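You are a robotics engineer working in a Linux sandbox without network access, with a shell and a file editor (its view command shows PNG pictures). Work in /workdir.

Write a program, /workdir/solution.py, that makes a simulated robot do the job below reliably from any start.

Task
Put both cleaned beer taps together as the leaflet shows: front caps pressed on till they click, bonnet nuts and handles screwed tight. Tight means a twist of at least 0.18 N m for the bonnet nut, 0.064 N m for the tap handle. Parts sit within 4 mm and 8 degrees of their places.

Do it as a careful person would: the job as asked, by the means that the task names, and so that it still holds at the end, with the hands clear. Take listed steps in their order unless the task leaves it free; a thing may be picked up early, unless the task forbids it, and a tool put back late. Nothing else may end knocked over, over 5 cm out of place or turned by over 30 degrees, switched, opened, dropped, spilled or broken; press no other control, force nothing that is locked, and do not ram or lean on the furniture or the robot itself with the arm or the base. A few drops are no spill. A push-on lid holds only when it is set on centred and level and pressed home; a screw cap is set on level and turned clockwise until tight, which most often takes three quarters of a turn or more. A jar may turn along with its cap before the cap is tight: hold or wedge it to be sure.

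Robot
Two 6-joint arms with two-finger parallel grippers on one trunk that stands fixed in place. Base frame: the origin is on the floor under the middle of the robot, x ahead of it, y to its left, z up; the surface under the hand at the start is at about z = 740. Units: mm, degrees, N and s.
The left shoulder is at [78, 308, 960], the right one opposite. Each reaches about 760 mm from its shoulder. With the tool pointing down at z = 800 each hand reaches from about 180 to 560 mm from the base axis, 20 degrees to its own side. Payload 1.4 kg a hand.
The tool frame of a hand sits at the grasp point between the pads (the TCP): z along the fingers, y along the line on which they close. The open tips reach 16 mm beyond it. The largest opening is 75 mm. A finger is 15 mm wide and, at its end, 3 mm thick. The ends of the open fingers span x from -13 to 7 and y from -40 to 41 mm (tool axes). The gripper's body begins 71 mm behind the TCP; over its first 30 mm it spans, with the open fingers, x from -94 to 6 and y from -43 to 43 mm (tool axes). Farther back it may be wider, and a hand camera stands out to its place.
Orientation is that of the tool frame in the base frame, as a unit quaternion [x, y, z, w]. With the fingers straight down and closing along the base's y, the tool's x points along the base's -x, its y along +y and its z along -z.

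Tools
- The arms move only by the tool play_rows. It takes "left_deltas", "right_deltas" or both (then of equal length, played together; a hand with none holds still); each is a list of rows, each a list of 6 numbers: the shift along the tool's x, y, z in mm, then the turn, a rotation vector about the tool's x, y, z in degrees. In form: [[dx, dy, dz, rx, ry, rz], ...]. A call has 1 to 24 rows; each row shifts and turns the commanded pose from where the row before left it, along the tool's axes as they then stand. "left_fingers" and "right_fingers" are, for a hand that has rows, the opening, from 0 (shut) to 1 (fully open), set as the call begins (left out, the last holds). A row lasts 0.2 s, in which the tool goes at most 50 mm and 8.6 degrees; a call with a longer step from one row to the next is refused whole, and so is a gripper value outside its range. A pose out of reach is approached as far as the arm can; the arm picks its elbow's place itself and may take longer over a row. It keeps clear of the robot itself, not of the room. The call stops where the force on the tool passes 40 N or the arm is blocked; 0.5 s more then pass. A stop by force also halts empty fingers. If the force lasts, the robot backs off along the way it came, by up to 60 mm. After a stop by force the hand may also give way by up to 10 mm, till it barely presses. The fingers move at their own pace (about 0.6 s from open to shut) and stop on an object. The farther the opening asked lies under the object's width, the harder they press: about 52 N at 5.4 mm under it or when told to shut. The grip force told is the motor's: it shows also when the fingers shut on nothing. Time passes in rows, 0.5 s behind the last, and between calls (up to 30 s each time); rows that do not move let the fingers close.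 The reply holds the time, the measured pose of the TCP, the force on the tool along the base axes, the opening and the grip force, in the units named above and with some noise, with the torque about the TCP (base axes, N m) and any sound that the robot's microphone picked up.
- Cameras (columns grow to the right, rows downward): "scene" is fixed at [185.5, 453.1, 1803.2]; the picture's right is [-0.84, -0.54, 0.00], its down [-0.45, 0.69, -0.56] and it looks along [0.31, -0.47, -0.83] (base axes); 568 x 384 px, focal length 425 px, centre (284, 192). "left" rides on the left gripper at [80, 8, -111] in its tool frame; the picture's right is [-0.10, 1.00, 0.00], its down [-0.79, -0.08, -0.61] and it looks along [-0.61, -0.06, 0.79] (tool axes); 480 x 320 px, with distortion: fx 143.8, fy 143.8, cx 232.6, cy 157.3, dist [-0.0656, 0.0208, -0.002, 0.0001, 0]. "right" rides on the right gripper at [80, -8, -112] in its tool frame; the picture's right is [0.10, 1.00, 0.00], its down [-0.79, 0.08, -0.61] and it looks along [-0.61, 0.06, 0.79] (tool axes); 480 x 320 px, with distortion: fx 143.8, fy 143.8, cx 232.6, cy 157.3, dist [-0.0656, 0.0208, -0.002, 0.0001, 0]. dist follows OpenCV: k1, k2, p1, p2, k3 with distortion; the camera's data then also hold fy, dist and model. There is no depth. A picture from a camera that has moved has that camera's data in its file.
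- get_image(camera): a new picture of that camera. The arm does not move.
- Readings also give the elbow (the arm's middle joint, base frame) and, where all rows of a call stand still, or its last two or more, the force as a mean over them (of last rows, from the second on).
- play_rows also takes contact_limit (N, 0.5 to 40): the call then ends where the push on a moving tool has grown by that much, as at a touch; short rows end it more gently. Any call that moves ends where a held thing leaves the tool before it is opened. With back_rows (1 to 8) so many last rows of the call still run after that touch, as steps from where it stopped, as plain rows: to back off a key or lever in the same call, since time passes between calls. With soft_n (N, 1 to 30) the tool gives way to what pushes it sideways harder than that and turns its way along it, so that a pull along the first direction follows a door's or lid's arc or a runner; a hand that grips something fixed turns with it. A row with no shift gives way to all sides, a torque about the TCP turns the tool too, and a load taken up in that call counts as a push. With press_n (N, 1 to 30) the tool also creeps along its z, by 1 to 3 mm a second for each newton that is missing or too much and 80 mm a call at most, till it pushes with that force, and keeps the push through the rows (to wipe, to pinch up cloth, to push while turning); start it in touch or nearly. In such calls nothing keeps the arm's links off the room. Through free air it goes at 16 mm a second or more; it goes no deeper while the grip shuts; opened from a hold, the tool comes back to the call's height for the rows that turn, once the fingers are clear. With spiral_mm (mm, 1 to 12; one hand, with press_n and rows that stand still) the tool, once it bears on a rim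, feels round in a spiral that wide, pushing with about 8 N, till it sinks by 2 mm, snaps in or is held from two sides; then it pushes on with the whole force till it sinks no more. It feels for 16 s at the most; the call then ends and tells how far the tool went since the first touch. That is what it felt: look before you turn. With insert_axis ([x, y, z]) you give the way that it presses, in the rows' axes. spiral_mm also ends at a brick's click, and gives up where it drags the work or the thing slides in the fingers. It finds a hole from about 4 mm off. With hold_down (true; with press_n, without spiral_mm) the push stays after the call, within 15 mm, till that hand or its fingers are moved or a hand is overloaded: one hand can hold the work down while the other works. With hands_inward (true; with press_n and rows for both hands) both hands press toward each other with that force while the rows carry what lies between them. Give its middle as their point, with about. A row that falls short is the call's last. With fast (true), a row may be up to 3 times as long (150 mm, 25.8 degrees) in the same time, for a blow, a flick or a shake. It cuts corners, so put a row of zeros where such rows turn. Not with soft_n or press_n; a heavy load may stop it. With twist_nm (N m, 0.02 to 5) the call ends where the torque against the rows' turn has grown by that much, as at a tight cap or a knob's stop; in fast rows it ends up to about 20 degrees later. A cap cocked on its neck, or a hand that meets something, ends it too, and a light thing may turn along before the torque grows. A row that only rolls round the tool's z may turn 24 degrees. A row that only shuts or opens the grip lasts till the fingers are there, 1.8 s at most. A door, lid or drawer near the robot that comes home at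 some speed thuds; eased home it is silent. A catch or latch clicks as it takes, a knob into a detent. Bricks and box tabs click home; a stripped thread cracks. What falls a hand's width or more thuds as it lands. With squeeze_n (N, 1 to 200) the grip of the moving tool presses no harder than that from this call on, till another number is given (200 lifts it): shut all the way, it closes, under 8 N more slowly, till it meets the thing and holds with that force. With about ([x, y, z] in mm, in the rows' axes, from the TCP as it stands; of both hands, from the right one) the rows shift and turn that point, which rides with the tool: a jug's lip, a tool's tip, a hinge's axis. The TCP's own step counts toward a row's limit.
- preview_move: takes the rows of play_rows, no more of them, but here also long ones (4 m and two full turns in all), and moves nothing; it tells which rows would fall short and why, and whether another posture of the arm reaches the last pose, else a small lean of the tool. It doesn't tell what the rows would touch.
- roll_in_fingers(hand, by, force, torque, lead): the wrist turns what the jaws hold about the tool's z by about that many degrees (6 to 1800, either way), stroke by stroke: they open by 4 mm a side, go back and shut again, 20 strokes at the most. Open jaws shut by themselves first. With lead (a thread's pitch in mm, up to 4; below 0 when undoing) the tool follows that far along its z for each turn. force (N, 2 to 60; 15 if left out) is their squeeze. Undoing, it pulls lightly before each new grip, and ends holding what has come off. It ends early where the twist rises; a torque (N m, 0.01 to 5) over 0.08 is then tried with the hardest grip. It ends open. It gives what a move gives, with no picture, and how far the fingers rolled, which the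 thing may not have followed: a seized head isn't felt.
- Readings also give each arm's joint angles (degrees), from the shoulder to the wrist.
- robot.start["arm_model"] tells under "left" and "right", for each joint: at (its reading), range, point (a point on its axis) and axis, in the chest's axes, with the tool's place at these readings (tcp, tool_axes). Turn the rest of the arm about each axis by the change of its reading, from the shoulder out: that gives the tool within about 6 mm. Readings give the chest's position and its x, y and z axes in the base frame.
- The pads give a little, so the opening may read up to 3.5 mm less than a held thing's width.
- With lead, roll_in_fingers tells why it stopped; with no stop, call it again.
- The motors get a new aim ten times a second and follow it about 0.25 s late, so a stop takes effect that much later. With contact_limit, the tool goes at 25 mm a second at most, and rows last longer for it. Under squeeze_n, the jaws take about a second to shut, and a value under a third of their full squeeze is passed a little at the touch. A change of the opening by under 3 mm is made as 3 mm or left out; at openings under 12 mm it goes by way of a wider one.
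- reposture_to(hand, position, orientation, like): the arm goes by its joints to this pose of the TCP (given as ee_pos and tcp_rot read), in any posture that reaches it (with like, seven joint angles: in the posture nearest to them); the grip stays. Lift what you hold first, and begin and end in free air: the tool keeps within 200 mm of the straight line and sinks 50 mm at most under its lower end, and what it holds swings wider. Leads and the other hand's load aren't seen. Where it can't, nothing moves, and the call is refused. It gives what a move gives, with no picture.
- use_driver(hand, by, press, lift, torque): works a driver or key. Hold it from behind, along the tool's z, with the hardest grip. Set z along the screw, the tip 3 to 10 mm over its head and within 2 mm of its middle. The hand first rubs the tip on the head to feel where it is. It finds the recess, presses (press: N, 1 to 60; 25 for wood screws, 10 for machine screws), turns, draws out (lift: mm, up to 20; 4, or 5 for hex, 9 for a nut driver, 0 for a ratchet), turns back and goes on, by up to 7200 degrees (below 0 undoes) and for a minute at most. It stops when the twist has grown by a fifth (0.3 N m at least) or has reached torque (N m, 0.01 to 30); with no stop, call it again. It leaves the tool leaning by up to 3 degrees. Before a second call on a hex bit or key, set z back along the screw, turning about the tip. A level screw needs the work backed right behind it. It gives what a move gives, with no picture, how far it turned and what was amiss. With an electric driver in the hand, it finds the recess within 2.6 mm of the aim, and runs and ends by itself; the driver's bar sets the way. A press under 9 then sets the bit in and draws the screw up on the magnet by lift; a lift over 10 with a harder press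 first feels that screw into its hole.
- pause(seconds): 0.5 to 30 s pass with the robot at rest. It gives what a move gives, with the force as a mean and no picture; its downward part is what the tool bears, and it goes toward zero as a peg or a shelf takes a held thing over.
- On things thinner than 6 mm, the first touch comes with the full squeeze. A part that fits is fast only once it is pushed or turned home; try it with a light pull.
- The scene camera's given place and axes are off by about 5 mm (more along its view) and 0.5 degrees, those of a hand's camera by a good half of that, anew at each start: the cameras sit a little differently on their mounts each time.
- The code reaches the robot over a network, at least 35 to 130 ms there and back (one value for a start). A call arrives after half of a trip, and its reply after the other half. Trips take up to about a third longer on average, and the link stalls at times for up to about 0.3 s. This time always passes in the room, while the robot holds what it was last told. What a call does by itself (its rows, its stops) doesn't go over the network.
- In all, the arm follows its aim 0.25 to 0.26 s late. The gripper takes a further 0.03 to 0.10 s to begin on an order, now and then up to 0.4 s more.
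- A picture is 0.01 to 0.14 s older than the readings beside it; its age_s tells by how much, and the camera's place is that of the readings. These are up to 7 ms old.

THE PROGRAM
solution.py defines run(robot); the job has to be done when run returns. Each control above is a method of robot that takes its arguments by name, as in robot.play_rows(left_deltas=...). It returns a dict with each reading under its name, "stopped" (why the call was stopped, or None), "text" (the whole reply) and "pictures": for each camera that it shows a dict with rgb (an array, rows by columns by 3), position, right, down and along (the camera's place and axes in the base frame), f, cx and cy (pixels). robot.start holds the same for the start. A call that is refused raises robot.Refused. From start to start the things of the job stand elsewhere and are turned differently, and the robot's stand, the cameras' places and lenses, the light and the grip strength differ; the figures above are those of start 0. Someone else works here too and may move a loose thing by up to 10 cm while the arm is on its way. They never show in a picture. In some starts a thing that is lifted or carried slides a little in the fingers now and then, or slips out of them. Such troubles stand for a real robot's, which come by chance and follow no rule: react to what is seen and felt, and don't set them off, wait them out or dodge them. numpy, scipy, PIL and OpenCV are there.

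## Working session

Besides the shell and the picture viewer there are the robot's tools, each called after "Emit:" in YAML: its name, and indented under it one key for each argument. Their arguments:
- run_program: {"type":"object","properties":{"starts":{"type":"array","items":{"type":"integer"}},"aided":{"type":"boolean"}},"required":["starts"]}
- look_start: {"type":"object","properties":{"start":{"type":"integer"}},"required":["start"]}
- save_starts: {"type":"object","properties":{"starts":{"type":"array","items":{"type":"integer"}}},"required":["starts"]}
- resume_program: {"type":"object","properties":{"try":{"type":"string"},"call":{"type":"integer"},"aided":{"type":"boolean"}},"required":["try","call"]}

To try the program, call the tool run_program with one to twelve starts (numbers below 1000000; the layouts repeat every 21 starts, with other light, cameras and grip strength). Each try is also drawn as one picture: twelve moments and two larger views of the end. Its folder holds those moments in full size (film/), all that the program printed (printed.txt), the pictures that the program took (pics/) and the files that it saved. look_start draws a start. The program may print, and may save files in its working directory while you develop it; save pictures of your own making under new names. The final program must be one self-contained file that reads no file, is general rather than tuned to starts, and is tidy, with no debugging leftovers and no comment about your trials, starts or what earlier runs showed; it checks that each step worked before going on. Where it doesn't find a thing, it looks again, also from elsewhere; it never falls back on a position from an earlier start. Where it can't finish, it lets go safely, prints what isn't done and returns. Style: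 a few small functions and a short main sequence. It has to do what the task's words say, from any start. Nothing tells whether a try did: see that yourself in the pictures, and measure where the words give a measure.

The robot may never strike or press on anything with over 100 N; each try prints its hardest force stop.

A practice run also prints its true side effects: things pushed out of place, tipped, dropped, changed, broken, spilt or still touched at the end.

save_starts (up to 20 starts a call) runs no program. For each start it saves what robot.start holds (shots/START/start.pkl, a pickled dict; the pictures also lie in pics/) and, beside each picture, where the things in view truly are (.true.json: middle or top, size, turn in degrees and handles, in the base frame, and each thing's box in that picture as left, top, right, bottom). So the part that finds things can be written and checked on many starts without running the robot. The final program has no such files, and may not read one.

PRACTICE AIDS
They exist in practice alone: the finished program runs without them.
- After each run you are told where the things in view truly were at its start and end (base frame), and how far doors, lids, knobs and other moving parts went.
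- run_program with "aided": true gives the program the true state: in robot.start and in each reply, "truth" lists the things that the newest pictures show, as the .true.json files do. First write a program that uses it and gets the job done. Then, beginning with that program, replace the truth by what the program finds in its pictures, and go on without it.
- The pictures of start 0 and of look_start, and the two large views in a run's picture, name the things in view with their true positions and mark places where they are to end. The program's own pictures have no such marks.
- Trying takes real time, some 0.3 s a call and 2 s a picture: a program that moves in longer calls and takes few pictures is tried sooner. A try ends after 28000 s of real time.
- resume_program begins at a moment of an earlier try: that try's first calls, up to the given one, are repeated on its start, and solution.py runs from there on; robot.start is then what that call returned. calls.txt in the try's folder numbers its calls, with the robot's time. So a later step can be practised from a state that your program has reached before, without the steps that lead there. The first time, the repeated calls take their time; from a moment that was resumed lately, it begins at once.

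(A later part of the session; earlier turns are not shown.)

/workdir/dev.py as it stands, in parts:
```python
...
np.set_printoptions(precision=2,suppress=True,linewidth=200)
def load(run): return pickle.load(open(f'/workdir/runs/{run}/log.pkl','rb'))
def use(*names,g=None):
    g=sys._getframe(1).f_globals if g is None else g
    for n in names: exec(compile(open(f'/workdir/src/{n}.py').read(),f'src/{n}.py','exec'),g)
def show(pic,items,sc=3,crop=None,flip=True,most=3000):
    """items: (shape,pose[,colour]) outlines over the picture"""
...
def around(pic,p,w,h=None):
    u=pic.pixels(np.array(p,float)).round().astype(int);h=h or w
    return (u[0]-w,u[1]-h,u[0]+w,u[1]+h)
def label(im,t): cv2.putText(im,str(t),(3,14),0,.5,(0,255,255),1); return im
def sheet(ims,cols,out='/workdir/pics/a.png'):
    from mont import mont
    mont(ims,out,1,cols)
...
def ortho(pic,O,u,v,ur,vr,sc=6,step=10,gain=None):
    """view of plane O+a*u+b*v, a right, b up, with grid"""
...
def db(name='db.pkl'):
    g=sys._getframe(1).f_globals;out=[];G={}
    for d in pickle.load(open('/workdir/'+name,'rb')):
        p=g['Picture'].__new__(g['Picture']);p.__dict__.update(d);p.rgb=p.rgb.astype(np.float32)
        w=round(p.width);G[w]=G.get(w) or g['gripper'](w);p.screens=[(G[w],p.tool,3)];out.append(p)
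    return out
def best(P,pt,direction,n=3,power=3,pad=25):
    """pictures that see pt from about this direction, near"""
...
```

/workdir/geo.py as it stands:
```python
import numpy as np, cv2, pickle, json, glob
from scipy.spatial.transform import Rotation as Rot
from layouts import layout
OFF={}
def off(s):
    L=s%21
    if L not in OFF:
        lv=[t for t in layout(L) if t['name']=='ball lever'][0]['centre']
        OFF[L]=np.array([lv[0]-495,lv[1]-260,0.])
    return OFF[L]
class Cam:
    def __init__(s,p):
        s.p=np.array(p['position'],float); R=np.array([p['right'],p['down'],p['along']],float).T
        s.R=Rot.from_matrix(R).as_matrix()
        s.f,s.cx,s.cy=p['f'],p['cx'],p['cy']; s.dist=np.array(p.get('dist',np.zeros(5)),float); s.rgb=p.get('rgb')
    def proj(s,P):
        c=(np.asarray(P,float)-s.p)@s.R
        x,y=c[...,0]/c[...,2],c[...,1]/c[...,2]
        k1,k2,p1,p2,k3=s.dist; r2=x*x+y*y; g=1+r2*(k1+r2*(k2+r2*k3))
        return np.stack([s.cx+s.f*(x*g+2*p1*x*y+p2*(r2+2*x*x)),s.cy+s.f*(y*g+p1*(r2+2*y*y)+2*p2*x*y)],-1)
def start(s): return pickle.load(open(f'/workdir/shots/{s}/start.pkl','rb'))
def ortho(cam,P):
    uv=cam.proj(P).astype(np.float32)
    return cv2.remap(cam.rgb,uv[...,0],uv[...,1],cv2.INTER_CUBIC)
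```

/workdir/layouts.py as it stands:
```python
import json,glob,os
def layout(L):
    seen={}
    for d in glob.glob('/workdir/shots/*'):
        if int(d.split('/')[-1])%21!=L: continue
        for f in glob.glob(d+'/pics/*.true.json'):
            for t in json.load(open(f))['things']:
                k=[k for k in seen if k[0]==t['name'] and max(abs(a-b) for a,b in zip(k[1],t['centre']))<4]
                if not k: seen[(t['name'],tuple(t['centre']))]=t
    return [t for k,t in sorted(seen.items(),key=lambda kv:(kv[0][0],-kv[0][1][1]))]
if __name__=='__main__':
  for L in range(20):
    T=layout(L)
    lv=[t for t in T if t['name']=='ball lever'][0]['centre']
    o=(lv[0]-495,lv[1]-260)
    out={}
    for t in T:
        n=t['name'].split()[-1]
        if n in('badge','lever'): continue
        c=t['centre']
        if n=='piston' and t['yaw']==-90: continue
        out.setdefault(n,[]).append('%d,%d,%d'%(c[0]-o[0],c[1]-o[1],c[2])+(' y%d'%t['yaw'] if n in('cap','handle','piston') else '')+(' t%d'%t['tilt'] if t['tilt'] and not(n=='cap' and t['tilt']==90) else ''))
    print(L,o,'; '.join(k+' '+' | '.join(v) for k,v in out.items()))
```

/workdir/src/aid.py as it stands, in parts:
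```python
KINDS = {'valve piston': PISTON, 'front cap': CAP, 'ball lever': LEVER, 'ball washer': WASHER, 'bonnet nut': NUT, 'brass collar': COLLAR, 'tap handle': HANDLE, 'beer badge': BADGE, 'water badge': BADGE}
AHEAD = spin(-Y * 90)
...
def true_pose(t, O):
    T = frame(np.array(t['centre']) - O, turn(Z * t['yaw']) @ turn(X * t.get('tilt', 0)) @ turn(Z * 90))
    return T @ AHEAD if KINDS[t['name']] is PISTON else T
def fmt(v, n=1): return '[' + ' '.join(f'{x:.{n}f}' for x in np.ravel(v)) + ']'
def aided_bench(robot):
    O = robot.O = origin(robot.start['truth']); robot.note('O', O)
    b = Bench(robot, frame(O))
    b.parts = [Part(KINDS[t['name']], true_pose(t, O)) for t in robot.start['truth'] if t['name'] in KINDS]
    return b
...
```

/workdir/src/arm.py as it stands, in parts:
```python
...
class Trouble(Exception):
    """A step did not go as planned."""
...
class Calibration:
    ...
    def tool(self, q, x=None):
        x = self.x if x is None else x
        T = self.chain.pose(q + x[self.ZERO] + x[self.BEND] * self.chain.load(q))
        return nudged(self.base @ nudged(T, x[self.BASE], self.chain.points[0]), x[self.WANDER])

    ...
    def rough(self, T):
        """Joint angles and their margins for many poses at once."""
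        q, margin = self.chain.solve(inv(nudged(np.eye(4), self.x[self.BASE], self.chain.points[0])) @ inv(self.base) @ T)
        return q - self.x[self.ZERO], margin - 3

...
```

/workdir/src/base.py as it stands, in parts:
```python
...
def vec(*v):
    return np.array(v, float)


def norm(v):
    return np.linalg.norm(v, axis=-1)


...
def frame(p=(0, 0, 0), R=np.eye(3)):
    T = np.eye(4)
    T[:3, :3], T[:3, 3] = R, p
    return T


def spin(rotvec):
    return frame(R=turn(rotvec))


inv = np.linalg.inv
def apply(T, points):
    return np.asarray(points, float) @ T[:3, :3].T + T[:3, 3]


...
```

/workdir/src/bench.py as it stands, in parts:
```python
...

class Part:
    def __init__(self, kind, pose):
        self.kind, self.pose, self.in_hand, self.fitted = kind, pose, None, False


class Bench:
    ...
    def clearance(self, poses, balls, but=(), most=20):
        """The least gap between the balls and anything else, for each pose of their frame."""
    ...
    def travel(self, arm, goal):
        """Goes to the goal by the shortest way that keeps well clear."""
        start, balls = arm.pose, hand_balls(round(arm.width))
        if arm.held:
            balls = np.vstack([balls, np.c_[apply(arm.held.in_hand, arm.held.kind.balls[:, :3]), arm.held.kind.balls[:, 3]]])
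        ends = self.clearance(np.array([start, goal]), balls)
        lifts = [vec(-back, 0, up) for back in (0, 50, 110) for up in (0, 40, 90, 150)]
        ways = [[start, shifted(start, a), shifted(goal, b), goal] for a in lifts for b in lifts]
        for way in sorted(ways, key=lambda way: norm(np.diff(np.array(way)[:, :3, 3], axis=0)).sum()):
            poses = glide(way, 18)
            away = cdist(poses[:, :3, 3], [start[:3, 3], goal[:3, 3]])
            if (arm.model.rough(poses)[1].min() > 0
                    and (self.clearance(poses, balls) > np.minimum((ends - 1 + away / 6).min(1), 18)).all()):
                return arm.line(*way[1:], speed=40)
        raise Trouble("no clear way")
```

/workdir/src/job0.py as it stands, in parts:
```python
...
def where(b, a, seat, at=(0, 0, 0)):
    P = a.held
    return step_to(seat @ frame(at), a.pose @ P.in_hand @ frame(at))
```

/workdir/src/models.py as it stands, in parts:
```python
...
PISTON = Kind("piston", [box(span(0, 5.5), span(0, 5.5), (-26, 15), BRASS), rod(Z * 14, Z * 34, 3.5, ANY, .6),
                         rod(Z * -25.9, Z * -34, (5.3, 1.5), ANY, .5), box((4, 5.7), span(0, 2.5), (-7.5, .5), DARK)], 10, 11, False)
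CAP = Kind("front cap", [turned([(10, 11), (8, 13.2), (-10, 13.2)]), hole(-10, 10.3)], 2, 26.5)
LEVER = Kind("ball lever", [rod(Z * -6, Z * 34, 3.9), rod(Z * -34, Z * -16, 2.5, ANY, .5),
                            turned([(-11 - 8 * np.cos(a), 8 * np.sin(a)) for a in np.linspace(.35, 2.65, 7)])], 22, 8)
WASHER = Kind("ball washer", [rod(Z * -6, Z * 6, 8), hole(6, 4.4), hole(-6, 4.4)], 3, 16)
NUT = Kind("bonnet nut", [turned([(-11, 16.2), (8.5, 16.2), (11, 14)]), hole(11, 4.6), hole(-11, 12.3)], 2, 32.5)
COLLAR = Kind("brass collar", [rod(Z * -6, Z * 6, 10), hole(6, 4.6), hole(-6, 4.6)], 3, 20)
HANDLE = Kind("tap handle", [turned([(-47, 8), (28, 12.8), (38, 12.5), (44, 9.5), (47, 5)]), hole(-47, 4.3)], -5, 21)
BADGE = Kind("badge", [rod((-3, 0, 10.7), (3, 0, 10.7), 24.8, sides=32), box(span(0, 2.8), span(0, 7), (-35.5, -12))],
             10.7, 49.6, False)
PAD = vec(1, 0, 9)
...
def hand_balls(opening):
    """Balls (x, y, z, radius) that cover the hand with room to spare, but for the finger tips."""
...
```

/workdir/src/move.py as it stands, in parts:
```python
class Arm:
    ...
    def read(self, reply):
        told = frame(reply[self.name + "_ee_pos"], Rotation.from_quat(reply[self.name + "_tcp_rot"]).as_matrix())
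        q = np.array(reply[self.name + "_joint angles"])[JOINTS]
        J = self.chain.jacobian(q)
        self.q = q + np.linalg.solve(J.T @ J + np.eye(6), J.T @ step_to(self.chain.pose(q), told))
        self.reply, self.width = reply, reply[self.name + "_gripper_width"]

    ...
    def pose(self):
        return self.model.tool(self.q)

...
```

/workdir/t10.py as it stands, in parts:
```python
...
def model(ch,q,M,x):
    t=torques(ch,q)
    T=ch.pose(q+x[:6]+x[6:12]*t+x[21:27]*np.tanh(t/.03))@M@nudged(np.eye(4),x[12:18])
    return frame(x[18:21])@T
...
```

Emit:
run_program:
  starts: [0,1]
  aided: true

```text
start 0: the program ran to its end; ended at 1245 s after 878 calls; force stops 0; side effects: tap piston0 is still touched; tap piston1 is still touched; picture: runs/011_start0/film.png
truly, at the start (base frame, mm): valve piston middle [425.0, 260.0, 767.0], turned -90.0 degrees; ball lever middle [495.0, 260.0, 788.0], turned -90.0 degrees; ball washer middle [457.0, 198.0, 756.0], turned -84.0 degrees; brass collar middle [399.0, 56.0, 746.0], turned -64.0 degrees; beer badge middle [567.0, 160.0, 787.0], turned -90.0 degrees; valve piston middle [425.0, -340.0, 767.0], turned -90.0 degrees; ball lever middle [495.0, -340.0, 788.0], turned -90.0 degrees; brass collar middle [415.0, -527.0, 746.0], turned -25.0 degrees; water badge middle [567.0, -440.0, 787.0], turned -90.0 degrees; front cap middle [446.0, 134.0, 763.0], turned -105.0 degrees; bonnet nut middle [520.0, 188.0, 761.0], turned -57.0 degrees; tap handle middle [567.0, 260.0, 797.0], turned -90.0 degrees; front cap middle [478.0, -395.0, 763.0], turned -74.0 degrees; bonnet nut middle [499.0, -456.0, 761.0], turned -151.0 degrees; tap handle middle [583.0, -319.0, 761.0], turned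 31.0 degrees
truly, at the end (base frame, mm): valve piston middle [490.0, -46.0, 844.0], turned -90.0 degrees; ball lever middle [495.0, 260.0, 788.0], turned -90.0 degrees; ball washer middle [457.0, 198.0, 756.0], turned -84.0 degrees; brass collar middle [399.0, 56.0, 746.0], turned -64.0 degrees; beer badge middle [567.0, 160.0, 787.0], turned -90.0 degrees; valve piston middle [485.0, -175.0, 829.0], turned -91.0 degrees; ball lever middle [495.0, -340.0, 788.0], turned -90.0 degrees; ball washer middle [478.0, -24.0, 746.0], turned -47.0 degrees; water badge middle [567.0, -440.0, 787.0], turned -90.0 degrees; front cap middle [446.0, 134.0, 763.0], turned -105.0 degrees; bonnet nut middle [520.0, 188.0, 761.0], turned -57.0 degrees; tap handle middle [567.0, 260.0, 797.0], turned -90.0 degrees; front cap middle [478.0, -395.0, 763.0], turned -74.0 degrees; bonnet nut middle [499.0, -456.0, 761.0], turned -151.0 degrees; tap handle middle [583.0, -319.0, 761.0], turned 31.0 degrees; leaflet middle [776.0, -497.0, 873.0], turned -99.0 degrees
piston loc [-0.1 0.1 0.8 0.4 -0.5 0.8] 0.57 w 10.1 G err [-0.1 0.0 -0.1 -0.5 -0.3 0.0]
(0, 0, 0) [-1.9 0.5 0.1] 4 | [0.2 -0.0 -0.7] [9.5 0.3 -0.4] [22.2 0.2 -0.6 0.5 0.7 -0.5]
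(0, 0, 0) [-2.7 0.0 0.3] 4 | [0.9 1.0 -1.1] [2.0 0.5 -2.4] [2.8 0.6 -3.0 2.8 3.6 -2.1]
(0, 0.8, 0) [-1.0 -0.5 0.2] 2 | [0.3 -0.3 0.3] [2.0 -0.5 -1.3] [2.7 0.2 -2.2 2.7 3.4 -1.9]
(0, 1.5, 7) [0.6 -0.1 0.1] 1 | [1.2 -0.4 0.5] [3.2 0.4 -2.6] [3.9 1.1 -2.9 3.0 3.4 -1.9]
(1, 1.5, 7) [0.7 -0.2 -0.1] 1 | [0.5 1.9 1.3] [2.7 0.5 -2.9] [3.7 1.3 -3.2 2.6 3.4 -1.9]
(-1, 1.5, 7) [0.5 -0.4 -0.0] 1 | [-0.3 -1.3 1.2] [2.6 0.3 -2.4] [3.6 0.9 -2.6 2.8 3.2 -1.8]
(0, 1.5, 7) [-0.5 0.3 -0.4] 2 | [0.8 -0.7 0.6] [2.7 0.7 -2.7] [3.3 1.3 -3.3 2.7 3.3 -1.8]
(0, 1.5, 7) [-0.1 0.2 -0.5] 1 | [0.2 1.0 1.9] [2.5 0.6 -2.8] [3.4 1.1 -2.7 2.8 3.3 -1.9]
(0, 1.5, 7) [0.6 0.1 0.1] 1 | [-0.2 0.4 1.3] [2.7 1.1 -2.8] [3.5 0.8 -2.2 2.7 3.2 -1.6]
piston loc [0.2 -0.2 0.7 -0.7 0.6 -1.6] 0.37 w 10.1 G err [0.1 0.0 0.3 0.4 0.6 -0.2]
(0, 0, 0) [-7.6 -17.5 -7.9] 4 | [-3.2 -16.2 -8.6] [5.8 -17.8 -8.8] [16.4 -17.2 -9.6 -0.9 1.7 -0.8]
(0, 0, 0) [-4.2 -16.3 -7.0] 4 | [-2.9 -14.7 -7.7] [5.6 -17.0 -7.7] [15.5 -18.6 -11.1 -1.1 2.0 -1.0]
(0, 0.8, 0) [-6.0 -18.5 -4.2] 4 | [-2.8 -15.0 -8.1] [5.6 -17.0 -9.1] [16.0 -18.7 -12.2 -0.6 2.0 -1.1]
(0, 1.5, 7) [-8.1 -14.6 -9.9] 4 | [-3.1 -16.6 -9.7] [3.5 -15.6 -11.5] [17.2 -19.6 -9.7 -0.7 1.4 -1.3]
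(1, 1.5, 7) [-5.2 -17.7 -5.2] 4 | [-3.1 -16.9 -8.5] [5.2 -17.2 -10.4] [18.1 -18.6 -8.8 -0.5 1.5 -1.2]
(-1, 1.5, 7) [-3.3 -19.6 -3.2] 4 | [-4.4 -18.2 -7.9] [4.2 -16.0 -10.9] [17.7 -18.8 -9.2 -0.5 1.3 -1.3]
(0, 1.5, 7) [-10.0 -21.1 -11.3] 4 | [-3.1 -16.2 -8.7] [6.2 -16.1 -10.6] [19.6 -17.6 -8.4 -0.5 1.4 -1.5]
(0, 1.5, 7) [-4.8 -19.7 -4.6] 4 | [-3.9 -15.3 -8.6] [4.4 -14.8 -11.5] [16.7 -18.2 -10.1 -1.1 1.8 -1.1]
(0, 1.5, 7) [-7.4 -18.0 -7.3] 4 | [-3.9 -15.9 -8.0] [4.7 -14.6 -10.4] [19.1 -17.9 -8.2 -0.9 1.5 -1.1]
real 1687 cpu 26

start 1: the program ran to its end; ended at 1067 s after 708 calls; force stops 1, the hardest at 40 N; side effects: tap piston0 is still touched; tap piston1 is still touched; picture: runs/011_start1/film.png
truly, at the start (base frame, mm): valve piston middle [375.0, 410.0, 767.0], turned -90.0 degrees; ball lever middle [445.0, 410.0, 788.0], turned -90.0 degrees; brass collar middle [416.0, 85.0, 746.0], turned 18.0 degrees; beer badge middle [517.0, 310.0, 787.0], turned -90.0 degrees; valve piston middle [375.0, -190.0, 767.0], turned -90.0 degrees; ball lever middle [445.0, -190.0, 788.0], turned -90.0 degrees; ball washer middle [382.0, -304.0, 756.0], turned 84.0 degrees; brass collar middle [488.0, -78.0, 749.0], turned -104.0 degrees; water badge middle [517.0, -290.0, 787.0], turned -90.0 degrees; front cap middle [379.0, 302.0, 763.0], turned -81.0 degrees; bonnet nut middle [471.0, 300.0, 761.0], turned -76.0 degrees; tap handle middle [506.0, 385.0, 761.0], turned -19.0 degrees; front cap middle [358.0, -226.0, 763.0], turned -84.0 degrees; bonnet nut middle [446.0, -259.0, 761.0], turned -142.0 degrees; tap handle middle [517.0, -190.0, 797.0], turned -90.0 degrees
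truly, at the end (base frame, mm): valve piston middle [443.0, 108.0, 840.0], turned -90.0 degrees; ball lever middle [445.0, 410.0, 788.0], turned -90.0 degrees; brass collar middle [416.0, 85.0, 746.0], turned 18.0 degrees; beer badge middle [517.0, 310.0, 787.0], turned -90.0 degrees; valve piston middle [447.0, -4.0, 819.0], turned -77.0 degrees; ball lever middle [445.0, -190.0, 788.0], turned -90.0 degrees; brass collar middle [488.0, -78.0, 749.0], turned -104.0 degrees; water badge middle [517.0, -290.0, 787.0], turned -90.0 degrees; front cap middle [379.0, 302.0, 763.0], turned -81.0 degrees; bonnet nut middle [471.0, 300.0, 761.0], turned -76.0 degrees; tap handle middle [506.0, 385.0, 761.0], turned -19.0 degrees; front cap middle [358.0, -226.0, 763.0], turned -84.0 degrees; bonnet nut middle [446.0, -259.0, 761.0], turned -142.0 degrees; tap handle middle [517.0, -190.0, 797.0], turned -90.0 degrees
.3 -2.6] [3.7 0.9 -3.4 1.7 4.1 -1.6]
(0, 0, 0) [-1.0 -0.3 -0.1] 1 | [1.2 1.0 -0.6] [3.2 0.6 -2.1] [4.0 1.7 -2.9 2.0 3.8 -1.9]
(0, 0.8, 0) [-0.9 -0.2 0.2] 1 | [1.7 -0.2 -0.0] [2.8 0.1 -2.4] [3.9 1.2 -3.5 1.6 3.9 -1.6]
(0, 1.5, 7) [-0.1 0.3 -0.3] 4 | [2.0 0.5 0.8] [11.4 -0.2 -0.7] [23.2 0.8 -0.6 0.1 0.5 -0.3]
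(1, 1.5, 7) [0.7 -0.4 -0.4] 1 | [3.2 1.2 1.6] [3.8 1.0 -2.4] [5.0 1.9 -3.1 2.0 3.4 -1.5]
(-1, 1.5, 7) [1.2 0.1 0.0] 1 | [1.5 -0.4 -0.1] [3.3 0.9 -2.3] [5.0 2.2 -2.8 2.1 3.6 -1.6]
(0, 1.5, 7) [0.8 -0.3 0.3] 1 | [2.0 -0.8 -0.1] [3.1 0.4 -2.6] [4.5 1.9 -3.4 2.0 3.9 -1.5]
(0, 1.5, 7) [0.7 -0.2 0.0] 4 | [-0.8 1.5 -2.9] [3.3 1.7 -3.0] [4.2 2.5 -3.3 2.0 3.9 -1.3]
(0, 1.5, 7) [1.1 0.1 0.1] 2 | [1.8 0.4 -1.3] [3.5 0.3 -2.8] [4.3 1.6 -3.7 2.3 3.8 -1.6]
piston loc [0.2 -0.6 0.8 -0.6 0.4 -2.3] 0.29 w 10.3 G err [-0.2 0.0 1.1 0.9 -0.2 -0.1]
(0, 0, 0) [-9.6 -19.1 -11.6] 4 | [-7.5 -16.0 -11.0] [0.9 -18.0 -12.0] [12.0 -18.9 -13.1 2.9 -1.3 1.0]
(0, 0, 0) [-7.9 7.7 6.8] 4 | [-6.2 14.4 14.0] [0.6 14.8 14.7] [11.9 17.3 22.2 7.6 -16.4 6.0]
(0, 0.8, 0) [-2.6 4.1 9.8] 4 | [3.3 6.1 15.0] [10.7 6.1 19.1] [22.2 12.4 26.7 8.8 -13.9 4.7]
(0, 1.5, 7) [-0.8 -0.7 -0.4] 4 | [2.1 2.3 1.0] [4.4 1.0 0.4] [6.5 -0.1 0.3 4.8 -10.3 5.9]
(1, 1.5, 7) [-3.4 3.1 3.5] 4 | [0.1 10.3 11.6] [6.7 10.3 16.8] [18.8 10.3 31.6 8.0 -15.8 4.3]
(-1, 1.5, 7) [-3.5 3.9 10.4] 4 | [0.9 8.2 6.6] [1.9 11.1 0.6] [6.0 6.9 -16.2 3.4 -11.0 6.8]
Traceback (most recent call last):
  File "solution.py", line 718, in run
    try: main(R)
         ~~~~^^^
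  File "solution.py", line 799, in main
    e, i, m = aim(b, a, at(-2, y, z, tilt), (1, .4, .4), face)
              ~~~^^^^^^^^^^^^^^^^^^^^^^^^^^^^^^^^^^^^^^^^^^^^^
  File "solution.py", line 782, in aim
    a.settle(goal @ inv(P.in_hand), tol, apply(P.in_hand, at))
    ~~~~~~~~^^^^^^^^^^^^^^^^^^^^^^^^^^^^^^^^^^^^^^^^^^^^^^^^^^
  File "solution.py", line 650, in settle
    self.pulse(dq, extra[way, range(6)])
    ~~~~~~~~~~^^^^^^^^^^^^^^^^^^^^^^^^^^
  File "solution.py", line 626, in pulse
    self.play([aim, aim, self.q + dq * .8])
    ~~~~~~~~~^^^^^^^^^^^^^^^^^^^^^^^^^^^^^^
  File "solution.py", line 601, in play
    self.rows(rows[i:i + 24], **options)
    ~~~~~~~~~^^^^^^^^^^^^^^^^^^^^^^^^^^^
  File "solution.py", line 590, in rows
    raise Trouble(self.reply["stopped"])
<run_path>.Trouble: stopped in row 3 (right hand): the force on the tool passed its limit at 40 N (the readings are from after the stop); the commanded pose is now the measured one
real 1488 cpu 23
```

```bash
cd /workdir; cat > t28.py <<'E'
from dev import *
use('base','vision','models')
P=db();ims=[];O=vec(555,-100,740)
for y in(58,-58):
    pt=O+(-29,y,100.5)
    for p in best(P,pt,(-1,0,0),3,20,12): ims.append(label(ortho(p,pt,-Y,Z,(-14,14),(-14,14),14,4,.5),(p.eye-pt).round()))
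for y in(360,-240):
    pt=O+(-100,y,27)
    for p in best(P,pt,(0,-np.sign(y),1.),2,2,12): ims.append(label(show(p,[],14,around(p,pt,14)),(p.eye-pt).round()))
    for p in best(P,pt,(0,0,1.),1,2,12): ims.append(label(show(p,[],14,around(p,pt,14)),(p.eye-pt).round()))
sheet(ims,3)
E
python3 t28.py
```

```text
(no output)
```

View /workdir/pics/a.png

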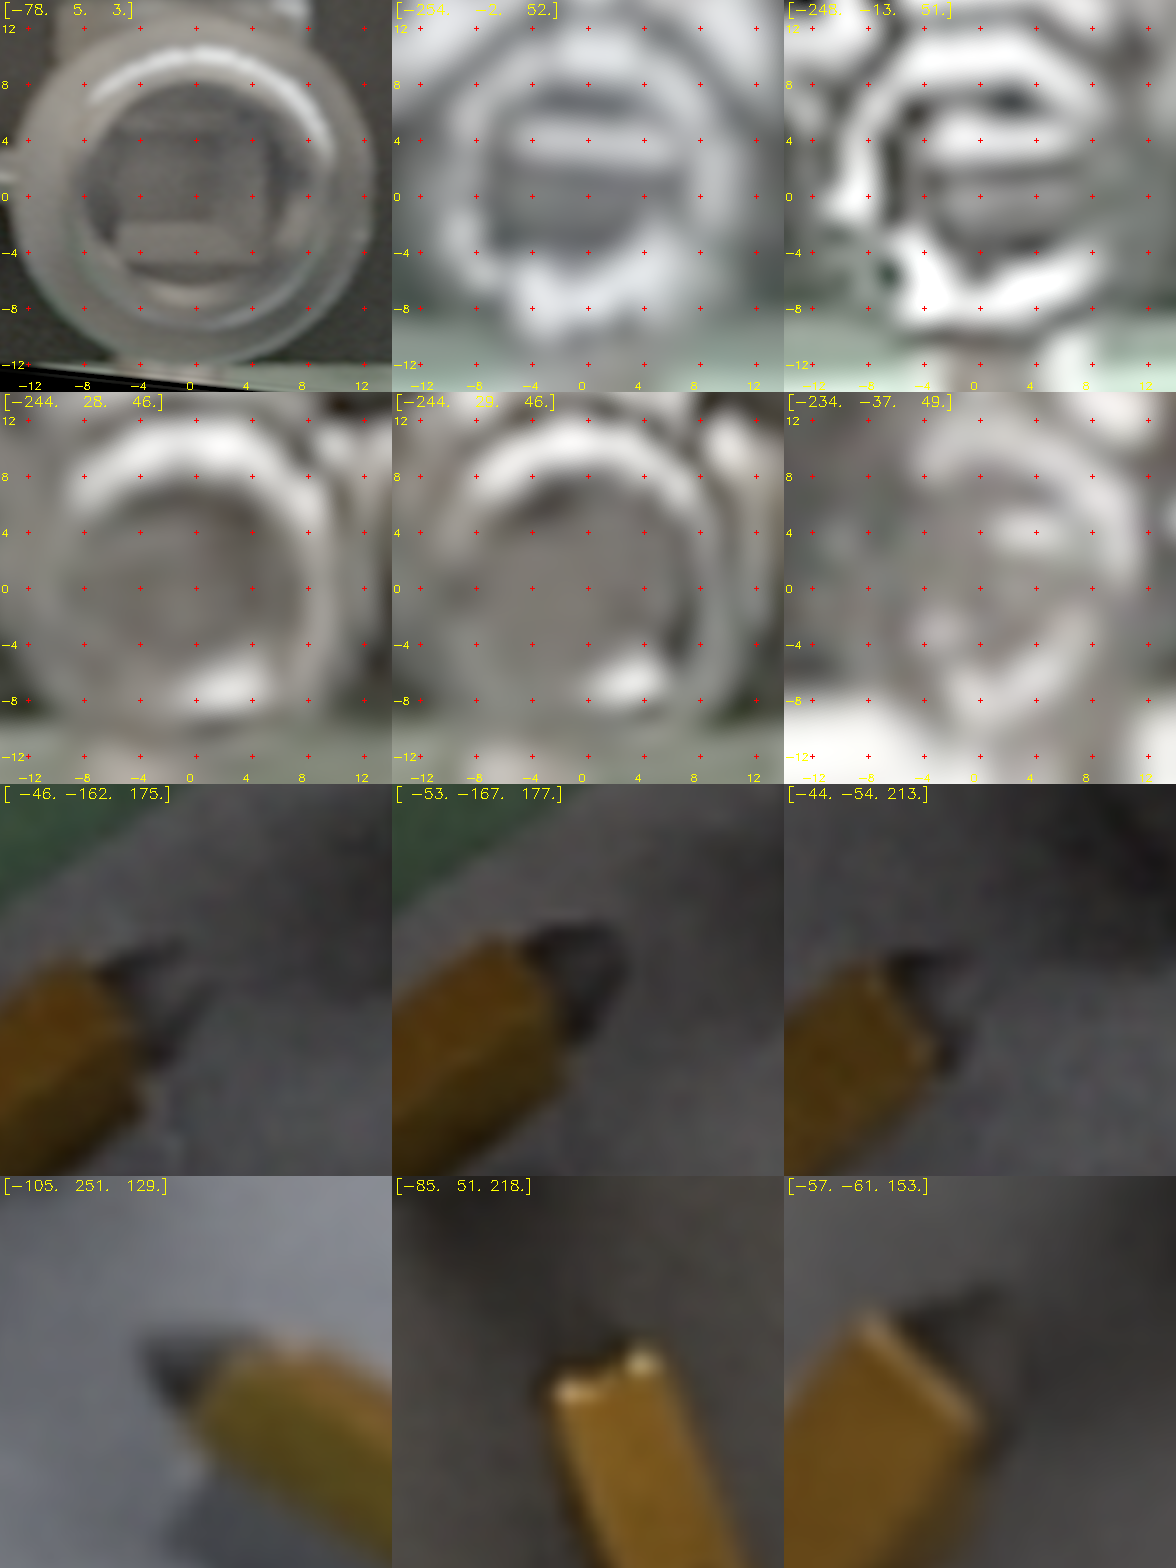

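```bash
cd /workdir
cat >> src/bench.py <<'E'
    def awkward(self, arm, poses, opening, but):
        """How awkward each tool pose is for the arm; endless where it is out of reach or touches something."""
        q, margin = arm.model.rough(poses)
        gap = np.zeros(len(poses))
        if (margin > 1).any():
            gap[margin > 1] = self.clearance(poses[margin > 1], hand_balls(round(opening)), but, 8)
        pitch, roll = np.degrees(np.arccos(-poses[:, 2, 2].clip(-1, 1))), np.degrees(np.arcsin(poses[:, 2, 1].clip(-1, 1)))
        cost = (15 / margin.clip(1) + 2 / gap.clip(.1) + ((pitch - 42) / 20) ** 2 + (roll / 20) ** 2
                + ((q[:, 4] - 90) / 60) ** 2 + (q[:, 5] / 90) ** 2)
        return np.where(gap > 0, cost, np.inf)

    def grips(self, arm, part):
        """The ways to take a part, as tool poses in its frame, and their costs; the best first."""
        kind = part.kind
        poses = part.pose @ frame(Z * kind.grip) @ (ALL_ROUND if kind.round else FROM_BOTH_ENDS)
        poses = poses[poses[:, 2, 2] < -.3]
        tips = np.array([(x, y * (kind.width + PLAY) / 2, 16, 1) for x in (7, -3.5) for y in (1, -1)])
        short = (apply(part.pose, kind.corners)[:, 2].min() + 2 - (poses[:, 2] @ tips.T).min(1)).clip(0)
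        poses[:, 2, 3] += short
        cost = (self.awkward(arm, poses, kind.width + PLAY, [part]) + np.where(short < 5, short / 3, np.inf)
                + 15 / arm.model.rough(frame(Z * 60) @ poses)[1].clip(1e-3))
        order = np.argsort(cost)[:(cost < 100).sum()]
        return inv(part.pose) @ poses[order], cost[order]

    def plan(self, part, seat, lift, arms):
        """The best (cost, arm, grip, seat) to bring a part down to the seat from lift above it."""
        seats = seat @ (SPINS if part.kind.round else SPINS[:1])
        best = (np.inf, None, None, None)
        for arm in arms:
            grips, costs = self.grips(arm, part)
            _, distinct = np.unique(grips[:, 2, :3].round(1), axis=0, return_index=True)
            for i in sorted(distinct):
                if costs[i] < best[0]:
                    total = costs[i] + sum(self.awkward(arm, seats @ frame(Z * up) @ grips[i], part.kind.width + 6, [part])
                                           for up in (0, lift)) / 2
                    best = min(best, (total.min(), arm, grips[i], seats[total.argmin()]), key=lambda plan: plan[0])
        return best


E
python3 - <<'E'
s=open('/workdir/src/bench.py').read()
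s=s.replace('''        raise Trouble("no clear way")


''','''        raise Trouble("no clear way")

''')
s=s.replace('''class Part:''','''PLAY = 14
SPINS = np.array([spin(Z * angle) for angle in range(0, 360, 10)])
LEANS = np.array([tool((0, 0, 0), 0, angle) @ frame(-PAD) for angle in range(-180, 180, 5)])
ALL_ROUND, FROM_BOTH_ENDS = ((spins[:, None] @ LEANS).reshape(-1, 4, 4) for spins in (SPINS, SPINS[::18]))


class Part:''')
open('/workdir/src/bench.py','w').write(s)
s=open('/workdir/src/aid.py').read()
s=s.replace('''    return T @ AHEAD if KINDS[t['name']] is PISTON else T
''','''    if KINDS[t['name']].round and abs(T[2, 2]) < .98: T = T @ spin(Z * np.degrees(np.arctan2(T[2, 1], T[2, 0])))
    return T @ AHEAD if KINDS[t['name']] is PISTON else T
''')
s+='''
def all_truth(robot, b):
    """dev: add parts that the first pictures did not show"""
    for t in robot.log[-1][2].get('truth', []):
        if t['name'] in KINDS:
            T = true_pose(t, robot.O); k = KINDS[t['name']]
            if sum(p.kind is k for p in b.parts) < 2 and all(norm(p.pose[:3, 3] - T[:3, 3]) > 15 for p in b.parts if p.kind is k) and T[2, 3] < 60:
                b.parts.append(Part(k, T))
'''
s=s.replace("    return p\nBench.look","    all_truth(self.robot, self)\n    return p\nBench.look")
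open('/workdir/src/aid.py','w').write(s)
E
cat > t29.py <<'E'
from dev import *
use('base','vision','models','arm','move','bench','aid')
import geo
from layouts import layout
def ang(T): return f"yaw{np.degrees(np.arctan2(-T[0,1],T[1,1])):.0f} pitch{np.degrees(np.arctan2(-T[2,0],-T[2,2])):.0f} roll{np.degrees(np.arcsin(T[2,1])):.0f}"
for L in map(int,sys.argv[1:]):
    class R:
        start=geo.start(L)
        def note(*a):pass
    R.start['truth']=layout(L)
    r=R();b=aided_bench(r);t=time.time()
    for p in b.parts:
        side=1 if p.pose[1,3]>0 else -1;y=side*58
        seat,lift={PISTON:(frame((-30,y,100.5))@AHEAD,30),CAP:(frame((-31,y,100.5))@AHEAD,15),LEVER:(frame((0,y,134)),30),WASHER:(frame((0,y,136)),45),NUT:(frame((0,y,130)),55),COLLAR:(frame((0,y,147)),30),HANDLE:(frame((0,y,200)),20),BADGE:(frame((55,side*112,150)),25)}[p.kind]
        c,a,G,S=b.plan(p,seat,lift,b.arms.values())
        if a is None: print(L,p.kind.name,fmt(p.pose[:3,3],0),fmt(p.pose[:3,2]),'NONE',[len(b.grips(a,p)[0]) for a in b.arms.values()])
        elif len(sys.argv)<3 or c>9: print(L,p.kind.name,fmt(p.pose[:3,3],0),f'{c:.1f}',a.name,ang(p.pose@G),'->',ang(S@G))
    print('t',round(time.time()-t,1))
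E
export OMP_NUM_THREADS=1 OPENBLAS_NUM_THREADS=1; python3 t29.py 0;  python3 t29.py $(seq 1 19) | grep -v '^t'
```

```text
0 ball lever [-60 360 48] 2.1 left yaw-10 pitch45 roll0 -> yaw-30 pitch45 roll0
0 ball lever [-60 -240 48] 1.7 right yaw-10 pitch45 roll0 -> yaw20 pitch45 roll0
0 ball washer [-98 298 16] 3.6 left yaw-14 pitch45 roll0 -> yaw-30 pitch45 roll0
0 ball washer [-77 76 6] 3.3 right yaw33 pitch45 roll0 -> yaw30 pitch45 roll0
0 badge [12 260 47] 3.2 left yaw-0 pitch50 roll0 -> yaw-0 pitch50 roll0
0 bonnet nut [-35 288 21] 2.4 left yaw-7 pitch45 roll0 -> yaw-30 pitch45 roll0
0 bonnet nut [-56 -356 21] 1.9 right yaw-21 pitch45 roll0 -> yaw20 pitch45 roll0
0 brass collar [-156 156 6] 3.2 right yaw46 pitch45 roll0 -> yaw30 pitch45 roll0
0 brass collar [-140 -427 6] 3.1 right yaw-35 pitch40 roll0 -> yaw20 pitch40 roll0
0 front cap [-109 234 23] 2.8 left yaw-15 pitch40 roll0 -> yaw-0 pitch40 roll-10
0 front cap [-77 -295 23] 2.3 right yaw16 pitch45 roll0 -> yaw0 pitch45 roll0
0 tap handle [12 360 57] 2.5 left yaw-0 pitch50 roll0 -> yaw-30 pitch50 roll0
0 tap handle [28 -219 21] 14.0 right yaw-58 pitch4 roll20 -> yaw20 pitch90 roll-0
0 piston [-130 360 27] [-1.0 0.0 0.0] NONE [6, 0]
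0 piston [-130 -240 27] 7.8 right yaw-0 pitch15 roll0 -> yaw-0 pitch15 roll0
0 badge [12 -340 47] 2.1 right yaw-0 pitch45 roll0 -> yaw-0 pitch45 roll0
t 0.5
2 tap handle [12 343 21] 30.5 left yaw7 pitch-2 roll10 -> yaw-30 pitch85 roll-0
3 ball washer [34 86 12] [0.0 0.0 1.0] NONE [0, 0]
4 brass collar [139 28 6] [0.0 0.0 1.0] NONE [0, 0]
4 front cap [-152 -332 20] [0.0 -0.0 -1.0] NONE [14, 371]
4 tap handle [-7 -277 21] 13.1 right yaw-4 pitch-2 roll-10 -> yaw30 pitch85 roll0
5 ball washer [23 -426 6] [-0.0 -0.0 -1.0] NONE [0, 0]
6 brass collar [65 -290 6] [0.0 0.0 1.0] NONE [0, 2]
6 front cap [-128 -258 23] [1.0 0.0 0.0] NONE [0, 0]
6 tap handle [25 303 21] [1.0 0.2 0.1] NONE [0, 0]
6 tap handle [12 -269 21] [0.7 -0.7 0.1] NONE [0, 11]
6 piston [-130 360 27] 9.4 left yaw-0 pitch15 roll0 -> yaw-0 pitch15 roll0
6 piston [-130 -239 27] [-1.0 -0.0 0.0] NONE [0, 0]
7 front cap [-133 254 24] 12.8 right yaw156 pitch15 roll-20 -> yaw0 pitch15 roll10
7 tap handle [23 350 21] 19.8 left yaw23 pitch13 roll-0 -> yaw-10 pitch100 roll-0
7 piston [-130 360 27] [-1.0 0.0 0.0] NONE [6, 0]
8 front cap [-95 -256 23] [1.0 -0.2 0.0] NONE [0, 21]
8 tap handle [2 -274 21] 22.3 right yaw-56 pitch8 roll20 -> yaw-10 pitch95 roll-0
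9 ball washer [47 -192 8] [-0.0 1.0 0.0] NONE [0, 0]
9 brass collar [84 -290 6] [0.0 0.0 -1.0] NONE [0, 0]
9 tap handle [32 334 21] 13.9 left yaw-20 pitch4 roll10 -> yaw-40 pitch90 roll0
9 piston [-130 360 27] [-1.0 0.0 0.0] NONE [6, 0]
10 tap handle [26 326 21] 9.9 left yaw90 pitch31 roll-10 -> yaw90 pitch-55 roll0
11 tap handle [-5 -222 21] 16.0 right yaw37 pitch-2 roll10 -> yaw20 pitch85 roll0
13 ball washer [51 -232 16] [0.0 0.0 1.0] NONE [0, 5]
13 tap handle [13 324 21] 21.6 left yaw117 pitch7 roll10 -> yaw-140 pitch-80 roll-0
15 brass collar [63 -391 11] 19.6 right yaw-5 pitch21 roll-30 -> yaw30 pitch50 roll0
15 tap handle [7 -278 21] 11.2 right yaw29 pitch17 roll-10 -> yaw140 pitch-70 roll-0
16 tap handle [-5 350 21] 11.9 left yaw9 pitch-2 roll-10 -> yaw-30 pitch85 roll0
17 badge [12 260 47] [0.0 0.0 1.0] NONE [7, 0]
17 piston [-130 360 27] [-1.0 0.0 0.0] NONE [6, 0]
18 front cap [-147 330 20] [-0.0 0.0 -1.0] NONE [194, 0]
19 ball washer [-28 12 8] [-1.0 -0.0 0.0] NONE [0, 0]
```

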